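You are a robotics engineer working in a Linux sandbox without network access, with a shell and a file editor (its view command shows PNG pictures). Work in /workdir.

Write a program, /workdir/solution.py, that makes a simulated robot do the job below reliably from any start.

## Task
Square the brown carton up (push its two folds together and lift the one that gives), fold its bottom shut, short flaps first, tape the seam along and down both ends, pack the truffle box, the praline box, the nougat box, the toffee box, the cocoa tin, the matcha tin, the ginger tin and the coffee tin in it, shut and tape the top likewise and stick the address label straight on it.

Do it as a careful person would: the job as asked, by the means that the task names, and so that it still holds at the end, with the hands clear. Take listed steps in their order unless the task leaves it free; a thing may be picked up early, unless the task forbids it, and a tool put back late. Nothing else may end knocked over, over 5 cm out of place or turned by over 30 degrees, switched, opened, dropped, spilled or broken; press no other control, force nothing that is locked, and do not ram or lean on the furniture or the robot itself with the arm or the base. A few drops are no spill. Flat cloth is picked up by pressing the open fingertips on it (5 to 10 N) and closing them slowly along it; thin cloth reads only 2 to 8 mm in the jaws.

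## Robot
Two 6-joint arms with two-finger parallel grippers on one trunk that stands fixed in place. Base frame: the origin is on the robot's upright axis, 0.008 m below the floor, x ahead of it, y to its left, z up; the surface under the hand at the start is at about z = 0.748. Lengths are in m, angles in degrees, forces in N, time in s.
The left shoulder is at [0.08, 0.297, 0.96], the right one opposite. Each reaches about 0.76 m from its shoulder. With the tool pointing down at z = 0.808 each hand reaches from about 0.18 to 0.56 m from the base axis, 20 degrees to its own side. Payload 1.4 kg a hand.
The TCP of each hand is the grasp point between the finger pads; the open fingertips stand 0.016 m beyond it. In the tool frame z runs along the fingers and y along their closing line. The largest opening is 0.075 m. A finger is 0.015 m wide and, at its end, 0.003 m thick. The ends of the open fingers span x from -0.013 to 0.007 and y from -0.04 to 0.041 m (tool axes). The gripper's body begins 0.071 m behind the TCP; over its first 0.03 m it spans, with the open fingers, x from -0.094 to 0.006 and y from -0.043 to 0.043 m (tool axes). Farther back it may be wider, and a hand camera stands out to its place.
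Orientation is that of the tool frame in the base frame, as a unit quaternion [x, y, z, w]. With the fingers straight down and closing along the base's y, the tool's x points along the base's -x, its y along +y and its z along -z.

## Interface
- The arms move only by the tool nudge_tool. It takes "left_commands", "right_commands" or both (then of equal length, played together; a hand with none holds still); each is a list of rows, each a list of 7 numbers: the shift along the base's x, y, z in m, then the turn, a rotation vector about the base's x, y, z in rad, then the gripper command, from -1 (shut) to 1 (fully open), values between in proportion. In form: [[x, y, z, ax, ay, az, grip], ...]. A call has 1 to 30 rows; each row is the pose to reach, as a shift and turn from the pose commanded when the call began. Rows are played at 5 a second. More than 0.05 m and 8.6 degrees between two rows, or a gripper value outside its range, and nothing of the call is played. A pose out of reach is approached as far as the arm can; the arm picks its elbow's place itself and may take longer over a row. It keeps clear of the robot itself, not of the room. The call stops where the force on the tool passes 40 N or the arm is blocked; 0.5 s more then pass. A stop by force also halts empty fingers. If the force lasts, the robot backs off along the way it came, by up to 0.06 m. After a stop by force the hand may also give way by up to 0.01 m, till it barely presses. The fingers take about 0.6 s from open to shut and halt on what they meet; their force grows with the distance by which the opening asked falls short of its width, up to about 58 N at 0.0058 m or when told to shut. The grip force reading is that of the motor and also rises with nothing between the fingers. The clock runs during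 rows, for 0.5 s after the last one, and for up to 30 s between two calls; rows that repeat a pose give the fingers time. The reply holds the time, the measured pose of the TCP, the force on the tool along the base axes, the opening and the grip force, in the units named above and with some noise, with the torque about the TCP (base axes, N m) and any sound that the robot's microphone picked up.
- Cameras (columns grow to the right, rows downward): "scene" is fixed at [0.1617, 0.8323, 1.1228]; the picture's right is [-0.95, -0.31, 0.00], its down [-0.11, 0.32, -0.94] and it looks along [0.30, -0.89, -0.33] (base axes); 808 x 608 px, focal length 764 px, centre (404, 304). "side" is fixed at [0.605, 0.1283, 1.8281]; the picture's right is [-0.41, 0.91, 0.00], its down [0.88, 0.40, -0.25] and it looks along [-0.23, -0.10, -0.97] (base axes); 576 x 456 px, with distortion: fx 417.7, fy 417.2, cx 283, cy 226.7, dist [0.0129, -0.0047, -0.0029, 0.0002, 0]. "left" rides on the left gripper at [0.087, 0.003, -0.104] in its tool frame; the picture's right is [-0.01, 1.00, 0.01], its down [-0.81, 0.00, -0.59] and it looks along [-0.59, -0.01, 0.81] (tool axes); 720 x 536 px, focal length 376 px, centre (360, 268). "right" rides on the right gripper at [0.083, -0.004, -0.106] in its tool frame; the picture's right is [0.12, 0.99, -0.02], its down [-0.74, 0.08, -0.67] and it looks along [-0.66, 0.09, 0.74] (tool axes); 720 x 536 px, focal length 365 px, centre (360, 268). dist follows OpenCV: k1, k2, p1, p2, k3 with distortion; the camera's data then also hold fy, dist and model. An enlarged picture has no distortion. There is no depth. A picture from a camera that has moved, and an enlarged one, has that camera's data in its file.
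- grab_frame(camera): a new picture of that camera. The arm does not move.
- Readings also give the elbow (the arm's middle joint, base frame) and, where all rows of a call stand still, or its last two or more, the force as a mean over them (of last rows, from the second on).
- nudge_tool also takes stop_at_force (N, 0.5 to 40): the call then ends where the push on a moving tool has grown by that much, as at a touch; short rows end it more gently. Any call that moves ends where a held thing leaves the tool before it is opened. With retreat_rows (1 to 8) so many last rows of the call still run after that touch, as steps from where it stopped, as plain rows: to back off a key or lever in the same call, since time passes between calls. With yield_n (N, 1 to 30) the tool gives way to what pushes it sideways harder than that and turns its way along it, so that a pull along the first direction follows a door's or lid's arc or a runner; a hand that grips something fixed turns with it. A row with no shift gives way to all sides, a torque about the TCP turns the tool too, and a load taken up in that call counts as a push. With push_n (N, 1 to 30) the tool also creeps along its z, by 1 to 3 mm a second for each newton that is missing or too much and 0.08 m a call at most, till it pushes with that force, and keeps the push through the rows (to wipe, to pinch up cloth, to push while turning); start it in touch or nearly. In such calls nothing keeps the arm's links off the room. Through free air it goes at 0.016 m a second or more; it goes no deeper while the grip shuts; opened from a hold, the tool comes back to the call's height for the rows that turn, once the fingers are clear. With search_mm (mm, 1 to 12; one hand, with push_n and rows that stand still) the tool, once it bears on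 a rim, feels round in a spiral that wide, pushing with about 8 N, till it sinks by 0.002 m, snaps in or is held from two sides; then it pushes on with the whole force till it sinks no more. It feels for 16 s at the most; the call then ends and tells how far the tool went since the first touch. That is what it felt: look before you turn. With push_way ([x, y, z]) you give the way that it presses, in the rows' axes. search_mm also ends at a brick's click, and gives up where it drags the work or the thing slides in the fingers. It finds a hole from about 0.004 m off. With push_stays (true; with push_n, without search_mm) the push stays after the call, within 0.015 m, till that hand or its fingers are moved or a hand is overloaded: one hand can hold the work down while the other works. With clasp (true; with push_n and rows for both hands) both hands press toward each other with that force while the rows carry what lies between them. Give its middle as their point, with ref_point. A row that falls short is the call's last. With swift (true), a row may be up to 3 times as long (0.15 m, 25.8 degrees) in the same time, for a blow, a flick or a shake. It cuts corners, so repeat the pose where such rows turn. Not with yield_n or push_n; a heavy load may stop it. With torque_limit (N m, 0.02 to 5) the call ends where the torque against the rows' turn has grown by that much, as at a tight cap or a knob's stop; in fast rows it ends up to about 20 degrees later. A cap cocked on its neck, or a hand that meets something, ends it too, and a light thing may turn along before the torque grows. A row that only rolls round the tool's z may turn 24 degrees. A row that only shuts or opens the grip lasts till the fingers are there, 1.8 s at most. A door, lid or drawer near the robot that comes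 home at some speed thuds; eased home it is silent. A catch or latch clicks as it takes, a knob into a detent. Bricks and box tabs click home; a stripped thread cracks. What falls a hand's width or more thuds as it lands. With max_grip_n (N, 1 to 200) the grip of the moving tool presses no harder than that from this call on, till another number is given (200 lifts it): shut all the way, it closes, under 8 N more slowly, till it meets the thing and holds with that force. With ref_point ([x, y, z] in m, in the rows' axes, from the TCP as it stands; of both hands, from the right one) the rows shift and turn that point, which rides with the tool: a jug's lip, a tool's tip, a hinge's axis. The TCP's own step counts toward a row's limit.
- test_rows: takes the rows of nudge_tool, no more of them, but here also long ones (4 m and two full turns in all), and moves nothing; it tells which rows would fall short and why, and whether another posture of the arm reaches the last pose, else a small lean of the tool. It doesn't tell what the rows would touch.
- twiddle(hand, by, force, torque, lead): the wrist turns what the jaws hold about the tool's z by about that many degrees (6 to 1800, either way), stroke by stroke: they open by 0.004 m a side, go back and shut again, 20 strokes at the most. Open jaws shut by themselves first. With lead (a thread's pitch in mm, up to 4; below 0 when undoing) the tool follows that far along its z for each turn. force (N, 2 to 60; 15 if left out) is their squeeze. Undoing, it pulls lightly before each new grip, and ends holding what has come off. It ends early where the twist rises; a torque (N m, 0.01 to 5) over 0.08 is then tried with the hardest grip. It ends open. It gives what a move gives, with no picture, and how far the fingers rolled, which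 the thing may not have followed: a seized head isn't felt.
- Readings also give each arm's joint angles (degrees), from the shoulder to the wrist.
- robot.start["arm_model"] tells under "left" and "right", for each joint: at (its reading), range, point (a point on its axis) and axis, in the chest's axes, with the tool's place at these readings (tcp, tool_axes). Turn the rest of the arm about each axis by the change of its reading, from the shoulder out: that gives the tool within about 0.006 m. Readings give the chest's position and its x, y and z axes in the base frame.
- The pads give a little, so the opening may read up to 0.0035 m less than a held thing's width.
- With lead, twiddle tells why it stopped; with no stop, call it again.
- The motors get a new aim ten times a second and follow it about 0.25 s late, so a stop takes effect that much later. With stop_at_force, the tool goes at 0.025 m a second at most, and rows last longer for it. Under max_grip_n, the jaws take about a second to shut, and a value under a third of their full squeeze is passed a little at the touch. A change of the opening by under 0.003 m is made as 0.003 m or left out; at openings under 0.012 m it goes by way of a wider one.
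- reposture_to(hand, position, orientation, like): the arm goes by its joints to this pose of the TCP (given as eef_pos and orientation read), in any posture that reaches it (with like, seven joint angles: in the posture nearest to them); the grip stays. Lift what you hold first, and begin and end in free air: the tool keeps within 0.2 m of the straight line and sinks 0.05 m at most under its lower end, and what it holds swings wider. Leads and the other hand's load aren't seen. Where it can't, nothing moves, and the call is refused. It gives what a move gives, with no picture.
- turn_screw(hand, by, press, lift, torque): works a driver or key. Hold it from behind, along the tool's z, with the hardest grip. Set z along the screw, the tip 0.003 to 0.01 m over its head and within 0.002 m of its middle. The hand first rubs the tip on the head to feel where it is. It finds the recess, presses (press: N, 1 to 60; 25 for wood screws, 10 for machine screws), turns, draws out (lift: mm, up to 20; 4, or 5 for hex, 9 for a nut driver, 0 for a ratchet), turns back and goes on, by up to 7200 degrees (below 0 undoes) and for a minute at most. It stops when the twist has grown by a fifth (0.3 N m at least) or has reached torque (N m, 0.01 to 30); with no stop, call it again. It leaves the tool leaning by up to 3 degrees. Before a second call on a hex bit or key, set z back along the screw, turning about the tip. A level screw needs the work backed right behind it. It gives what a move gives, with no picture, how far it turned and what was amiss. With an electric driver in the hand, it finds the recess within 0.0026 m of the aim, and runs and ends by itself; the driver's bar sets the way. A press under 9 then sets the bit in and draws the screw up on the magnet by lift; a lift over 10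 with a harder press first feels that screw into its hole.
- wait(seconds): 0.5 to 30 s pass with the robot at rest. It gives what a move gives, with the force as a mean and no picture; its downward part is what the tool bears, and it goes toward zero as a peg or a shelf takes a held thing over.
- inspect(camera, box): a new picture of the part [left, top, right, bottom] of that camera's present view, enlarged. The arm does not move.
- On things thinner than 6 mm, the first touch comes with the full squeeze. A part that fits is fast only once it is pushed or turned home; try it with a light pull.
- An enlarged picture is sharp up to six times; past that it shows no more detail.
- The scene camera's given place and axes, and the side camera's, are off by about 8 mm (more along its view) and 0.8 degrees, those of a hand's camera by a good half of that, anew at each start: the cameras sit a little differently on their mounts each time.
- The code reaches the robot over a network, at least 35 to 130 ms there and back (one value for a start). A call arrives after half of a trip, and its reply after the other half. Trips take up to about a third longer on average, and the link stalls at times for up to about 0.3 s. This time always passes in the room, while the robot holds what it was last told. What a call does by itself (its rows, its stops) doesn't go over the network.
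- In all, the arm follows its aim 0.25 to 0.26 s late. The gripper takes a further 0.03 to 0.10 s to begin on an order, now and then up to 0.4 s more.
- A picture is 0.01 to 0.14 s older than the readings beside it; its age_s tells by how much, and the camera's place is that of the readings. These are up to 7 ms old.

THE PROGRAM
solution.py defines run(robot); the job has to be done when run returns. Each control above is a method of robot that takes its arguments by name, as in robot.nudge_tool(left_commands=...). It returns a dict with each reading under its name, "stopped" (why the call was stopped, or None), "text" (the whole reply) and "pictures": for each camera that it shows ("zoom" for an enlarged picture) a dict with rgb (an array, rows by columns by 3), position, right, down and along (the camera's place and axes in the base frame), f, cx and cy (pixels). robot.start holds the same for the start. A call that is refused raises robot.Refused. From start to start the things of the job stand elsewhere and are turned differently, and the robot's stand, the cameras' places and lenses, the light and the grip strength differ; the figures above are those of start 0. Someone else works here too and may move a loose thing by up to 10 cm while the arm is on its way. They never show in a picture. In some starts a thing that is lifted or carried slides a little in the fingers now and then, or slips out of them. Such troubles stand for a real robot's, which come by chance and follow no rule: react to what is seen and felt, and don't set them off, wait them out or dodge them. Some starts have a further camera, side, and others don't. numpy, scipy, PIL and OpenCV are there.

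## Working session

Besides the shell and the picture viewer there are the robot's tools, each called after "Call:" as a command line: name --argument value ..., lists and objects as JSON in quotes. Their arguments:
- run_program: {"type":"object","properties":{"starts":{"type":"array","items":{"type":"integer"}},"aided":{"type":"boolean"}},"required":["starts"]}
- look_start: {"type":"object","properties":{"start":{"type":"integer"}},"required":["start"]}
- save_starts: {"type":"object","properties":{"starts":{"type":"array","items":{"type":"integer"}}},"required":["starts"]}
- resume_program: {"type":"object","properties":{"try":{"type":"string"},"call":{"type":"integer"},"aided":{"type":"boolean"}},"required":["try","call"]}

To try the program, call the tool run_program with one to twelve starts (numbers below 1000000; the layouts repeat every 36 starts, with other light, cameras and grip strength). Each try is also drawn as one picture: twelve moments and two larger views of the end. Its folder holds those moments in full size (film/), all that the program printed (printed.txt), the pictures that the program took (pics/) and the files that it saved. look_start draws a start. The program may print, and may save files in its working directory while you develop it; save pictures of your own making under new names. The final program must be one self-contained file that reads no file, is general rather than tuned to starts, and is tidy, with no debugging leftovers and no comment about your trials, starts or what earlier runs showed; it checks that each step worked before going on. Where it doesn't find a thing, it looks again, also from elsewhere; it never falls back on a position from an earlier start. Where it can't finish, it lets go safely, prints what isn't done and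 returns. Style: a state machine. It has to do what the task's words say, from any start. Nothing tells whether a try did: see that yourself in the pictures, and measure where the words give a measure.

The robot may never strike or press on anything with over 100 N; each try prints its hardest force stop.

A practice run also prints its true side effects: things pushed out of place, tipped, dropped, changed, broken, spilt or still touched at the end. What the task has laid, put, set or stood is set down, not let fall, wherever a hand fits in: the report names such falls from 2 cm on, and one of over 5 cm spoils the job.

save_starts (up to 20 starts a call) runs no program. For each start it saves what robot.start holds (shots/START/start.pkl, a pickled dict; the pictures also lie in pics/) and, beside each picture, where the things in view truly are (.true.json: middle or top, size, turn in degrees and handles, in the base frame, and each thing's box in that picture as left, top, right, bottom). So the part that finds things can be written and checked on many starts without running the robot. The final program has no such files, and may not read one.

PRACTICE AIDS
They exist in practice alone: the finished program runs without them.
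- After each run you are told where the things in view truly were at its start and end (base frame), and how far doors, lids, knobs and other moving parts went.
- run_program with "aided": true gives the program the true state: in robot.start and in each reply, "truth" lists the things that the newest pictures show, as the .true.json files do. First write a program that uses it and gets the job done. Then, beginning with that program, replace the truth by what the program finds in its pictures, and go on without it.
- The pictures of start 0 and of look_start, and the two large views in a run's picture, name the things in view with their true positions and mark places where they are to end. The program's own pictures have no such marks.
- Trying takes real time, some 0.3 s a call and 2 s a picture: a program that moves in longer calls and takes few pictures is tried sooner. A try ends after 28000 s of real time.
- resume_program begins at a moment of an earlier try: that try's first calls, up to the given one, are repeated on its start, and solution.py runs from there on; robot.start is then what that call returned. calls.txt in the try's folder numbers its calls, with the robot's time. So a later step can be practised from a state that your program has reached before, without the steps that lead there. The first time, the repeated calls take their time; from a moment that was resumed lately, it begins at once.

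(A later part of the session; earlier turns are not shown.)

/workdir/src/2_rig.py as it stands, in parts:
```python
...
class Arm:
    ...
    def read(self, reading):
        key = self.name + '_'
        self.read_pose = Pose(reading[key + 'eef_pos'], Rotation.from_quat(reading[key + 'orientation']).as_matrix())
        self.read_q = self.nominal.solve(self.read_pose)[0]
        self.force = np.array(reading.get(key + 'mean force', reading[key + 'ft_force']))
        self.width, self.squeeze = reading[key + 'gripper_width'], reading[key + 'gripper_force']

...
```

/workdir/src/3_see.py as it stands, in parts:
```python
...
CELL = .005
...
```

```bash
cd /workdir; cat src/3_see.py src/4_things.py dev/u.py dev/t8.py dev/e25.py
```

```text
# ---------------------------------------------------------------- pictures

def chroma(rgb):
    logs = np.log(rgb + 6)
    return np.stack([logs[..., 0] - logs[..., 1], logs[..., 2] - logs[..., 1]], -1)


def sample(image, pixels):
    rows = pixels.reshape(len(pixels), -1, 2).astype(np.float32)
    return cv2.remap(image, rows, None, cv2.INTER_LINEAR, borderMode=cv2.BORDER_REPLICATE).reshape(pixels.shape[:-1] + image.shape[2:])


class Colour:
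    """Ranges of hue (degrees), of strength (0 to 1) and of lightness (the table's is 1)."""

    def __init__(self, hue=None, strength=(-1, 2), light=(-1, 9)):
        self.hue, self.strength, self.light = hue, strength, light

    def likeness(self, rgb):
        """1 for this colour, -1 for another, 0 where it is too dark to tell."""
        hue, strength, light = np.moveaxis(cv2.cvtColor(rgb.reshape(len(rgb), -1, 3), cv2.COLOR_RGB2HSV).reshape(rgb.shape), -1, 0)
        alike = np.minimum(np.minimum(strength - self.strength[0], self.strength[1] - strength) / .06,
                           np.minimum(light - self.light[0], self.light[1] - light) / .06)
        if self.hue is None:
            return np.clip(alike, -1, 1)
        alike = np.minimum(alike, ((self.hue[1] - self.hue[0]) / 2 - np.abs(wrap(hue - sum(self.hue) / 2))) / 4)
        return np.clip(alike, -1, 1) * np.clip((light - .15) / .15, np.where(alike > 0, .4, 0), 1).astype(np.float32)


class View:
    """A picture, balanced on the grey table, and its camera (x right, y down, z along)."""
    COARSE = 6

    def __init__(self, data, arms, arm=None):
        rgb, self.f, self.centre = np.asarray(data['rgb'], np.uint8), data['f'], vec(data['cx'], data['cy']) - .5
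        if data.get('dist') is not None:
            K, plain = (np.array([[self.f, 0, self.centre[0]], [0, fy, self.centre[1]], [0, 0, 1]]) for fy in (data['fy'], self.f))
            rgb = cv2.undistort(rgb, K, np.array(data['dist']), None, plain)
        self.rgb, self.size = cv2.GaussianBlur(rgb, (0, 0), .7), vec(*rgb.shape[1::-1])
        self.given = self.pose = Pose(data['position'], frame(data['along'], vec(*data['right'])))
        self.arm, self.doubt = arm, np.repeat([.0015, .004], 3)
        if arm:
            self.read_q, self.mount = arm.read_q, arm.read_pose.inv() @ self.given
            self.pose = arm.camera(self.read_q, self.mount)
        self.gain, self.covered = self.balance(), self.cover(arms)

    def balance(self):
        few = self.rgb[::self.COARSE, ::self.COARSE].reshape(-1, 3).astype(np.float32)
        few = few[(few.max(1) < 250) & (few.max(1) > .5 * np.percentile(few.max(1), 85))]
        tints, grey, white = chroma(few), np.zeros(2), 170
        for width in (.25, .12, .06, .04):
            near = np.linalg.norm(tints - grey, axis=1) < width
            if near.sum() > 150:
                grey, white = np.median(tints[near], 0), np.median(few[near, 1])
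        return (np.exp([-grey[0], 0, -grey[1]]) / white).astype(np.float32)

    def cover(self, arms):
        """A coarse picture of how far along each ray an arm is met."""
        pixels = np.stack(np.meshgrid(*(np.arange(0, n, self.COARSE) for n in self.size)), -1)
        rays = self.rays(pixels).astype(np.float32)
        rays /= np.linalg.norm(rays, axis=2, keepdims=True)
        covered = np.full(rays.shape[:2], 9, np.float32)
        for arm in arms:
            centres, radii = arm.chain.balls(arm.q, hand_balls(arm.width))
            for centre, radius in zip(centres[0] - self.pose.p, radii + (.002 if arm is self.arm else .006)):
                far = norm(centre)
                if centre @ self.pose.R[:, 2] > .04 and far > radius:
                    np.minimum(covered, far, covered, where=rays @ centre.astype(np.float32) > math.sqrt(far ** 2 - radius ** 2))
        return covered

    def project(self, points, pose=None):
        pose = pose or self.pose
        q = (points - pose.p) @ pose.R
        return q[..., :2] / np.maximum(q[..., 2:], .002) * self.f + self.centre

    def rays(self, pixels, pose=None):
        flat_rays = (pixels - self.centre) / self.f
        return np.concatenate([flat_rays, np.ones_like(flat_rays[..., :1])], -1) @ (pose or self.pose).R.T

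    def shows(self, points, pixels):
        """Which points lie in the picture with no arm before them."""
        inside = ((pixels >= 3) & (pixels <= self.size - 4)).all(-1)
        column, row = np.moveaxis(np.rint(np.where(inside[..., None], pixels, 0) / self.COARSE - .1).astype(int), -1, 0)
        return inside & (self.covered[row, column] > np.linalg.norm(points - self.pose.p, axis=-1))

    def colours(self, pixels):
        return sample(self.rgb, pixels) * self.gain


# ---------------------------------------------------------------- seeking things on the table

CELL = .005
CELLS = np.stack([*np.mgrid[.1:1.1:CELL, -.9:.8:CELL], np.zeros((200, 340))], -1)


def votes(views, colour, height):
    """A map of the table: how much the pictures agree on this colour at this height."""
    points, total, count = CELLS + Z * height, 0, .5
    for view in views:
        pixels = view.project(points)
        seen = view.shows(points, pixels)
        total, count = total + colour.likeness(view.colours(pixels)) * seen, count + seen
    return (total / count).astype(np.float32)


def seek(probes, yaws, allowed=True):
    """The place, turn and score at which probes (a map, points, a weight) add up to most."""
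    best = (None, 0, -np.inf)
    for yaw in yaws:
        score = 0
        for table, points, weight in probes:
            cells = np.rint(np.asarray(points)[:, :2] @ rot(Z, yaw)[:2, :2].T / CELL).astype(int)
            n = np.abs(cells).max()
            kernel = np.zeros((2 * n + 1, 2 * n + 1), np.float32)
            np.add.at(kernel, tuple(cells.T + n), weight / len(cells))
            score = score + cv2.filter2D(table, -1, kernel, borderType=cv2.BORDER_CONSTANT)
        score = np.where(allowed, score, -9)
        cell = np.unravel_index(score.argmax(), score.shape)
        if score[cell] > best[2]:
            best = (CELLS[cell], yaw, float(score[cell]))
    return best


def oblong(x0, x1, y0, y1):
    return np.array([(x0, y0), (x1, y0), (x1, y1), (x0, y1)])


def disc(x, y, radius, n=20):
    return np.array([(x + radius * cos(a), y + radius * sin(a)) for a in np.arange(n) * 360 / n])


def border(outline):
    """Points along an outline."""
    return np.vstack([np.linspace(a, b, int(norm(b - a) / CELL) + 1, endpoint=False) for a, b in zip(outline, np.roll(outline, -1, 0))])


def filled(outline):
    """Points all over a convex outline."""
    middle = outline.mean(0)
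    return np.vstack([border(middle + (outline - middle) * s) for s in (.2, .4, .6, .8, 1)])


# ---------------------------------------------------------------- fitting shapes to pictures

class Solid:
    """A prism: a convex outline (anticlockwise in the pose's xy) between two heights. A fluted one has a cut edge on top."""

    def __init__(self, pose, outline, low, high, colour=None, fluted=False):
        self.n, self.colour, self.fluted = len(outline), colour, fluted
        corners = np.empty((2, self.n, 3))
        corners[..., :2], corners[0, :, 2], corners[1, :, 2] = outline, low, high
        self.corners, self.up = pose @ corners.reshape(-1, 3), pose.R[:, 2]

    @cached_property
    def faces(self):
        """Outward normals and offsets of the sides, then of the bottom and the top."""
        low = self.corners[:self.n]
        normals = np.cross(np.roll(low, -1, 0) - low, self.up)
        normals = np.vstack([normals / np.linalg.norm(normals, axis=1)[:, None], -self.up, self.up])
        return normals, (normals * np.vstack([low, low[0], self.corners[self.n]])).sum(1)

    def rim(self, eye):
        """Pairs of corners between a face that the eye sees and one that it doesn't."""
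        normals, offsets = self.faces
        seen, n = normals @ eye > offsets, self.n
        pairs = [(i, i + n) for i in range(n) if seen[i] != seen[i - 1]]
        return pairs + [(i + k * n, (i + 1) % n + k * n) for k in (0, 1) for i in range(n) if seen[i] != seen[n + k]]

    def met(self, eye, rays):
        """How far along each ray it is met (infinite for a miss)."""
        normals, offsets = self.faces
        slope = rays @ normals.T
        t = (offsets - normals @ eye) / np.where(np.abs(slope) < 1e-9, 1e-9, slope)
        enter, leave = np.where(slope < 0, t, 0).max(-1), np.where(slope < 0, np.inf, t).min(-1)
        return np.where(enter < leave, enter, np.inf)


class Marks:
    """Points on the outlines and cut edges of solids, as far as a camera sees them."""

    def __init__(self, solids, view, pose, step):
        self.solids, self.view = solids, view
        corners, first, lines = np.vstack([s.corners for s in solids]), 0, []
        for k, solid in enumerate(solids):
            if solid.colour:
                lines += [(first + i, first + i, first + j, first + j, k, 0) for i, j in solid.rim(pose.p)]
            if solid.fluted and unit(pose.p - solid.corners[4]) @ solid.up > .2:
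                lines.append((first + 4, first + 5, first + 6, first + 7, k, 1))
            first += len(solid.corners)
        lines = np.array(lines, int).reshape(-1, 6)
        p, q = corners[lines[:, :2]].mean(1), corners[lines[:, 2:4]].mean(1)
        length = np.linalg.norm(q - p, axis=1)
        counts = np.clip(length * view.f / np.linalg.norm((p + q) / 2 - pose.p, axis=1) / step + .5, 0, 40).astype(int)
        line = np.repeat(np.arange(len(lines)), counts)
        share = (np.arange(len(line)) - (np.cumsum(counts) - counts)[line] + .5) / counts[line]
        self.ends, self.weights = lines[line, :4], np.column_stack([1 - share, 1 - share, share, share]) / 2
        points, owners, fluted = self.points(corners), lines[line, 4], lines[line, 5] > 0
        pixels, depth = view.project(points, pose), (points - pose.p) @ pose.R[:, 2]
        along = view.project(points + ((q - p) / length[:, None])[line] * .001, pose) - pixels
        normals = along[:, ::-1] * (1, -1) / (np.linalg.norm(along, axis=1)[:, None] + 1e-9)
        inward = view.project(np.array([s.corners.mean(0) for s in solids])[owners] * .02 + points * .98, pose)
        normals *= np.where(((pixels - inward) * normals).sum(1) < 0, -1, 1)[:, None]
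        keep, rays = view.shows(points, pixels), view.rays(np.stack([pixels, pixels + normals * 1.2]), pose)
        for solid in solids:
            straight, beside = solid.met(pose.p, rays)
            alike = np.array([s.colour is solid.colour for s in solids])[owners]
            keep &= (straight > depth - .003) & (np.isinf(beside) | ~alike | fluted)
        self.ends, self.weights, self.pixels, self.normals, self.owners, self.fluted, self.depth = (
            k[keep] for k in (self.ends, self.weights, pixels, normals, owners, fluted, depth))

    def points(self, corners):
        return (corners[self.ends] * self.weights[..., None]).sum(1)

    def offsets(self, reach):
        """How far along each normal the picture has that edge, and how plainly (0 to 1)."""
        view, fluted, span = self.view, self.fluted, int(np.clip(reach / 2, 3, 8))
        steps = np.arange(-reach - span - 1, reach + span + 2)
        lines = self.pixels[:, None] + self.normals[:, None] * steps[:, None]
        rgb, response = view.colours(lines), np.zeros(lines.shape[:2], np.float32)
        kernel = np.sign(np.arange(span, -span - 1, -1.))[None] / (2 * span)
        for colour in {self.solids[k].colour for k in set(self.owners[~fluted])}:
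            mine = np.array([s.colour is colour for s in self.solids])[self.owners] & ~fluted
            response[mine] = cv2.filter2D(colour.likeness(rgb[mine]), -1, kernel) * 2 - .7
        if fluted.any():
            across = self.normals[fluted, None, None, ::-1] * (1, -1) * view.f / self.depth[fluted, None, None, None]
            band = view.colours(lines[fluted][:, :, None] + across * np.linspace(-.006, .006, 13)[:, None])
            light = band.max(-1)
            ripple = np.abs(np.diff(light, axis=2)).mean(2) / (light.mean(2) + .1) * (BROWN.likeness(band.mean(2)) > -.2)
            response[fluted] = np.tanh(cv2.GaussianBlur(ripple, (0, 1), 1.5) * 6) * 1.3 - .3
        i = (response - .3 * (steps / reach) ** 2 - 9 * (np.abs(steps) > reach)).argmax(1)
        rows, near = np.arange(len(i))[:, None], np.clip(i[:, None] + np.arange(-2, 3), 1, len(steps) - 2)
        slope = np.linalg.norm(np.diff(rgb, axis=1), axis=2)
        peak = np.where(fluted[:, None], response[rows, near], (slope[:, 1:] + slope[:, :-1])[rows, near - 1])
        peak = (peak - peak.min(1)[:, None]) ** 2 + 1e-9
        return (steps[near] * peak).sum(1) / peak.sum(1), np.clip(response[rows[:, 0], i] * 1.5, 0, 1)


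class Fit:
    """Adjusts a shape's numbers, and each camera within its doubt, until the shape's edges lie on the pictures'."""

    def __init__(self, shape, guess, doubt, views, reaches=(28, 18, 12, 8, 5, 4, 3), step=9, cameras=None):
        n, cameras = len(guess), cameras or (lambda x: [view.pose for view in views])
        start, doubt = np.r_[guess, np.zeros(6 * len(views))], np.concatenate([doubt] + [v.doubt for v in views])
        x = start.copy()
        for reach in reaches:
            solids, poses = shape(x[:n]), cameras(x[:n])
            corners = np.vstack([s.corners for s in solids])
            varied = [(np.vstack([s.corners for s in shape(y)]), cameras(y)) for y in x[:n] + np.diag(doubt[:n]) * .01]
            J, miss, trust, self.found = [np.zeros((0, len(x)))], [[]], [[]], []
            for k, view in enumerate(views):
                own = slice(n + 6 * k, n + 6 * k + 6)
                slip = twist(x[own])
                marks = Marks(solids, view, poses[k] @ slip, step)
                if not len(marks.pixels):
                    continue
                offset, plain = marks.offsets(reach)
                points, rows = marks.points(corners), np.zeros((len(offset), len(x)))
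                shifted = [view.project(marks.points(c), p[k] @ slip) for c, p in varied]
                shifted += [view.project(points, poses[k] @ twist(y)) for y in x[own] + np.diag(view.doubt) * .01]
                rows[:, np.r_[:n, own]] = (((np.array(shifted) - marks.pixels) * marks.normals).sum(2) * 100).T
                J, miss, trust = J + [rows], miss + [offset], trust + [plain]
                self.found.append((marks, offset, plain))
            J, miss, trust = np.vstack(J), np.concatenate(miss), np.concatenate(trust)
            change = np.zeros(len(x))
            for width in reach * np.array([1, .6, .4, .3, .25, .25]):
                weighed = J.T * (trust / (1 + ((miss - J @ change) / width) ** 2) ** 2 / (1 + width) ** 2 / 3)
                information = weighed @ J + np.eye(len(x))
                change = np.linalg.solve(information, weighed @ miss + (start - x) / doubt)
            x += change * doubt
        agree = trust * (np.abs(miss - J @ change) < 1.5)
        self.x, self.count, self.share = x[:n], float(agree.sum()), float(agree.sum() / max(len(agree), 1))
        self.error = np.sqrt(np.diag(np.linalg.inv(information)))[:n] * doubt[:n]


BROWN = Colour((23, 47), (.22, .72))


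# ---------------------------------------------------------------- the carton

LONG, SHORT, WALL, FLAP, BOARD = .23, .16, .101, .08, .0035
SLOTS = (.0043, .0043)


class Carton:
    """The upright carton. Its frame lies in the middle of the upper hinges, x toward the right end."""

    def __init__(self, pose, depth, corner=90):
        self.pose, self.depth, self.corner = pose, depth, corner
        self.folds = {'left': 0, 'right': 0, 'front': 0, 'back': 0}

    def hinge(self, side):
        """Middle of a flap's hinge, the wall's outward normal and half the hinge's length."""
        u, up = self.pose.R[:, 0], self.pose.R[:, 2]
        across = self.pose.R @ heading(self.corner)
        sign = 1 if side in ('right', 'back') else -1
        if side in ('front', 'back'):
            return self.pose.p + sign * across * SHORT / 2, sign * np.cross(up, u), LONG / 2
        return self.pose.p + sign * u * LONG / 2 - up * BOARD, sign * np.cross(across, up), SHORT / 2

    def flap(self, side, fold):
        """Frame on the middle of the hinge: z toward the flap's free edge, x out of its outer face."""
        at, out, _ = self.hinge(side)
        up = self.pose.R[:, 2]
        return Pose(at, frame(cos(fold) * up - sin(fold) * out, cos(fold) * out + sin(fold) * up))

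    def blocks(self, without=()):
        blocks = []
        for side, fold in self.folds.items():
            half = self.hinge(side)[2]
            blocks.append(Block(self.flap(side, 0) @ Pose((0, 0, -self.depth / 2)), (.002, half, self.depth / 2)))
            if side not in without:
                blocks.append(Block(self.flap(side, fold) @ Pose((0, 0, FLAP / 2)), (.002, half, FLAP / 2)))
        return blocks

    def solids(self, legs=True, slots=None):
        slots = slots or SLOTS
        solids = []
        for side, fold in self.folds.items():
            half, short = self.hinge(side)[2], side in ('left', 'right')
            wall, height, cut = self.flap(side, 0), WALL - 2 * BOARD * short, slots[short]
            solids += [Solid(wall, oblong(0, BOARD, -half, half), -height, 0, BROWN),
                       Solid(self.flap(side, fold), oblong(0, BOARD, cut - half, half - cut), 0, FLAP, BROWN, True)]
            if legs:
                solids.append(Solid(wall @ Pose((0, 0, -height), rot(X, 180)), oblong(0, BOARD, cut - half, half - cut), 0, FLAP, BROWN, True))
        return solids
import os; os.environ['OPENBLAS_NUM_THREADS']='1'
import glob, pickle, time, json, sys
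from PIL import Image
for f in sorted(glob.glob('/workdir/src/[0-9]*.py')): exec(compile(open(f).read(), f, 'exec'))
np.set_printoptions(precision=3, suppress=True, linewidth=170)
SURVEYED=[1,2,4,7,9,10,11,13,14,15,16,17]
def start_of(n): return pickle.load(open(f'/workdir/shots/{n}/start.pkl','rb'))
def arms_of(n):
    s=start_of(n); return [Arm(h,s['arm_model'][h],s) for h in ('left','right')]
def survey_views(n, arms, names=None, run='059'):
    d=f'/workdir/runs/{run}_start{n}/'; out=[]
    for c in pickle.load(open(d+'log.pkl','rb')):
        if c['cam']=='side' or not c['name'] or (names and c['name'] not in names): continue
        for a,r in zip(arms,c['arms']): a.read_pose,a.read_q,a.width=Pose(r['p'],r['R']),r['q'],r['w']
        v=View(dict(c,rgb=np.array(Image.open(d+c['name']+'.png').convert('RGB'))),arms,{a.name:a for a in arms}.get(c['cam'])); v.name=c['name']; out.append(v)
    return out
def truth_of(n): return pickle.load(open(f'/workdir/runs/059_start{n}/truth.pkl','rb'))
def grid(ims, cols, path='/tmp/g.png'):
    h=max(i.shape[0] for i in ims); w=max(i.shape[1] for i in ims)
    ims=[np.pad(i,((0,h-i.shape[0]),(0,w-i.shape[1]),(0,0))) for i in ims]; ims+=[ims[0]*0]*(-len(ims)%cols)
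    cv2.imwrite(path,np.vstack([np.hstack(ims[i:i+cols]) for i in range(0,len(ims),cols)]))
def drawn(found, w=400, crop=False):
    m,off,pl=found; v=m.view; im=v.rgb[:,:,::-1]; o=np.zeros(2)
    if crop:
        c=(m.pixels.max(0)+m.pixels.min(0))/2; r=max((m.pixels.max(0)-m.pixels.min(0))*(.5,.67))+15; o=c-(r,r*.75)
        im=cv2.getRectSubPix(np.ascontiguousarray(im),(int(2*r),int(1.5*r)),tuple(map(float,c))); o=c-(np.array(im.shape[1::-1])-1)/2
    s=w/im.shape[1]; im=cv2.resize(im,None,fx=s,fy=s,interpolation=cv2.INTER_AREA if s<1 else cv2.INTER_CUBIC)
    for p,f,t in zip((m.pixels-o+.5)*s-.5,off,pl):
        cv2.circle(im,tuple(np.round(p*8).astype(int).tolist()),9,(0,255,0) if t>.4 and abs(f)<1.5 else (0,0,255) if t>.4 else (255,0,0),-1,cv2.LINE_AA,3)
    cv2.putText(im,getattr(v,'name',''),(3,14),0,.5,(0,255,255),1); return im
def show(fits, cols=3, w=500, crop=False):
    grid([drawn(f,w,crop) for fit in (fits if isinstance(fits,list) else [fits]) for f in fit.found],cols)
from u import *
def lying(x, y, z, yaw, corner):
    R = np.column_stack([heading(yaw), Z, np.cross(heading(yaw), Z)])
    return Carton(Pose(vec(x, y, z + BOARD) + R @ (heading(corner) * SHORT / 2 + Z * WALL / 2), R), WALL, corner)
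cal={}
for n in SURVEYED:
    t0=time.time(); arms=arms_of(n); V=survey_views(n,arms); T=truth_of(n); t=T['brown carton']; t1=time.time()
    first=[v for v in V if v.name=='scene' or int(v.name.lstrip('leftrigh'))<6]
    m=votes(first,BROWN,.75); sheet=oblong(-.195,.195,-.13,.13)
    p,yaw,sc=seek([(m,filled(sheet*.95),1),(m,border(sheet*1.12),-.5)],range(-135,-44,3))
    p=p-heading(yaw)*.08; g=np.r_[p[:2],.74,yaw,np.zeros(36)]; tr=np.r_[t['centre'][:2],t['centre'][2]-BOARD/2,t['yaw']]; t2=time.time()
    def cams(x): return [v.arm.camera(v.read_q,v.mount,x[4:19] if v.arm is arms[0] else x[19:34]) if v.arm else v.given@twist(x[34:]) for v in V]
    one=np.r_[np.radians([1,.7,.7,2,2,3]),[.007]*3,[.004]*3,[.007]*3]
    f=Fit(lambda x:lying(*x[:4],2).solids(),g,np.r_[.03,.03,.015,5,one,one,.006,.006,.012,[.012]*3],V,(45,30,18,10,6,4,3),16,cams)
    print(n,len(V),'t %.1f %.1f %.1f'%(t1-t0,t2-t1,time.time()-t2),'seek %.2f'%sc,(g[:4]-tr)[[0,1,3]],'share %.2f'%f.share,'err',f.x[:4]-tr,'mount',np.round(f.x[13:16]*1e3),np.round(f.x[28:31]*1e3),'+-',np.round(f.error[13:16]*1e3,1))
    cal[n]=f.x
pickle.dump(cal,open('cal.pkl','wb'))

def run(robot):
    b=Dev(robot); L,R=b.arms; zt=.745
    B=[Block(Pose((.6,0,zt)),(.45,.9,.11)),Block(Pose((.8,0,zt+.12)),(.2,.6,.2))]
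    for i,(lean,r,z,yaw) in enumerate([(0,.3,1.0,y) for y in (35,0,-35)]+[(30,.37,1.13,y) for y in (-35,0,35)]):
        b.travel({a:Pose(vec(*a.chain.base[:2],z)+heading(yaw)*r,rot(Z,yaw)@rot(Y,-lean)@DOWN) for a in b.arms},B)
        for a in b.arms: b.pic(a.name,f'{a.name}{i}')
        if i==4: b.pic('scene','scene'); b.pic('side','side')
    t=b.truth['brown carton']; c=np.array(t['centre'])+heading(t['yaw'])*.08
    tours={}
    for a in b.arms:
        d=robot.start['pictures'][a.name]; k=a.name+'_'
        M=Pose(robot.start[k+'eef_pos'],Rotation.from_quat(robot.start[k+'orientation']).as_matrix()).inv()@View(d).pose
        sight=M.R@unit(vec(0,-.25,1)); Rs=ATTITUDES; Rs=Rs[(Rs@sight)[:,2]<-.6]
        P=np.vstack([c+Y*np.sign(a.chain.base[1])*.06-Rs@(M.p+sight*d) for d in (.24,.34)]); Rs=np.tile(Rs,(2,1,1))
        Q,m=a.chain.solve_all(P,Rs); Q=Q[m>12]; Q=Q[b.space(a,B,.075,False).gaps(Q)>.01]
        chosen=[a.q]
        for _ in range(8):
            chosen.append(Q[np.min([np.linalg.norm((Q-q)*(1,1,1,1,1.3,.6),axis=1) for q in chosen],0).argmax()])
        order=[chosen.pop(0)]
        while chosen: order.append(chosen.pop(int(np.argmin([abs(q-order[-1]).max() for q in chosen]))))
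        tours[a]=order[1:]
    for i in range(8):
        try: b.travel({a:a.chain.pose(q[i]) for a,q in tours.items()},B)
        except Trouble as e: print(i,e); continue
        for a in b.arms: b.pic(a.name,f'{a.name}{i+6}')
    pickle.dump(b.truth,open('truth.pkl','wb'))
```

```bash
cd /workdir; python3 - <<'E'
s=open('src/3_see.py').read()
s=s.replace("CELLS = np.stack([*np.mgrid[.1:1.1:CELL, -.9:.8:CELL], np.zeros((200, 340))], -1)","CELLS = np.moveaxis(np.mgrid[20:220, -180:160, :1][..., 0], 0, -1) * CELL")
open('src/3_see.py','w').write(s)
E
cd dev; timeout 550 python3 t8.py
```

```text
1 25 t 0.4 0.2 2.0 seek 1.10 [ 0.004 -0.01  -1.   ] share 0.74 err [-0.001  0.002  0.002 -0.008] mount [ 1. -2. -0.] [-0. -0. -6.] +- [1.5 1.9 1.9]
2 25 t 0.4 0.2 1.9 seek 1.19 [-0.005  0.007  2.   ] share 0.70 err [-0.005 -0.001  0.003  0.401] mount [1. 5. 3.] [ 5. -3. -6.] +- [1.6 1.9 2. ]
4 27 t 0.5 0.2 2.0 seek 0.95 [0.011 0.006 0.   ] share 0.65 err [ 0.003 -0.     0.002  0.433] mount [-6. -0. -5.] [ 0. -2. -3.] +- [1.7 1.8 1.8]
7 27 t 0.5 0.2 2.0 seek 1.04 [-0.012  0.006  1.   ] share 0.82 err [-0.004  0.001 -0.     0.088] mount [3. 4. 3.] [ 1. -2. -1.] +- [1.5 1.6 1.7]
9 23 t 0.4 0.2 1.7 seek 0.93 [ 0.001 -0.002  2.   ] share 0.78 err [-0.009  0.006  0.001  1.231] mount [-1.  1.  3.] [3. 3. 1.] +- [1.4 1.7 1.9]
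10 25 t 0.4 0.2 1.8 seek 0.97 [0.011 0.002 1.   ] share 0.77 err [-0.005  0.004  0.001  0.076] mount [-3. -0. -3.] [ 1. -1. -1.] +- [1.6 1.6 1.6]
11 25 t 0.4 0.2 2.0 seek 1.09 [-0.004  0.014  1.   ] share 0.70 err [-0.007  0.003 -0.    -0.128] mount [-5. -0. -1.] [-4.  3.  3.] +- [1.5 1.6 2.1]
13 23 t 0.4 0.2 1.8 seek 1.13 [-0.002 -0.005  1.   ] share 0.72 err [-0.005  0.003  0.003  0.413] mount [4. 2. 3.] [-1. -2. -2.] +- [1.7 1.8 2.3]
14 21 t 0.3 0.2 1.6 seek 0.88 [-0.002  0.035  2.   ] share 0.72 err [ 0.006  0.002  0.003 -0.17 ] mount [-1.  2. -2.] [-3. -2.  1.] +- [2.  2.1 2.4]
15 25 t 0.4 0.2 1.9 seek 1.05 [-0.022 -0.015 -1.   ] share 0.74 err [0.005 0.003 0.    0.541] mount [-1.  4.  7.] [ 0. -1. -6.] +- [1.5 1.7 2. ]
16 23 t 0.4 0.2 1.7 seek 0.89 [-0.018  0.013  1.   ] share 0.77 err [-0.008 -0.005 -0.001 -0.633] mount [-2.  3. -0.] [1. 2. 4.] +- [1.6 1.7 2.2]
17 29 t 0.5 0.2 2.2 seek 0.96 [0.008 0.008 6.   ] share 0.72 err [-0.006 -0.002  0.002  0.255] mount [-1.  3. -1.] [ 5. -1.  3.] +- [1.5 1.6 1.6]
```

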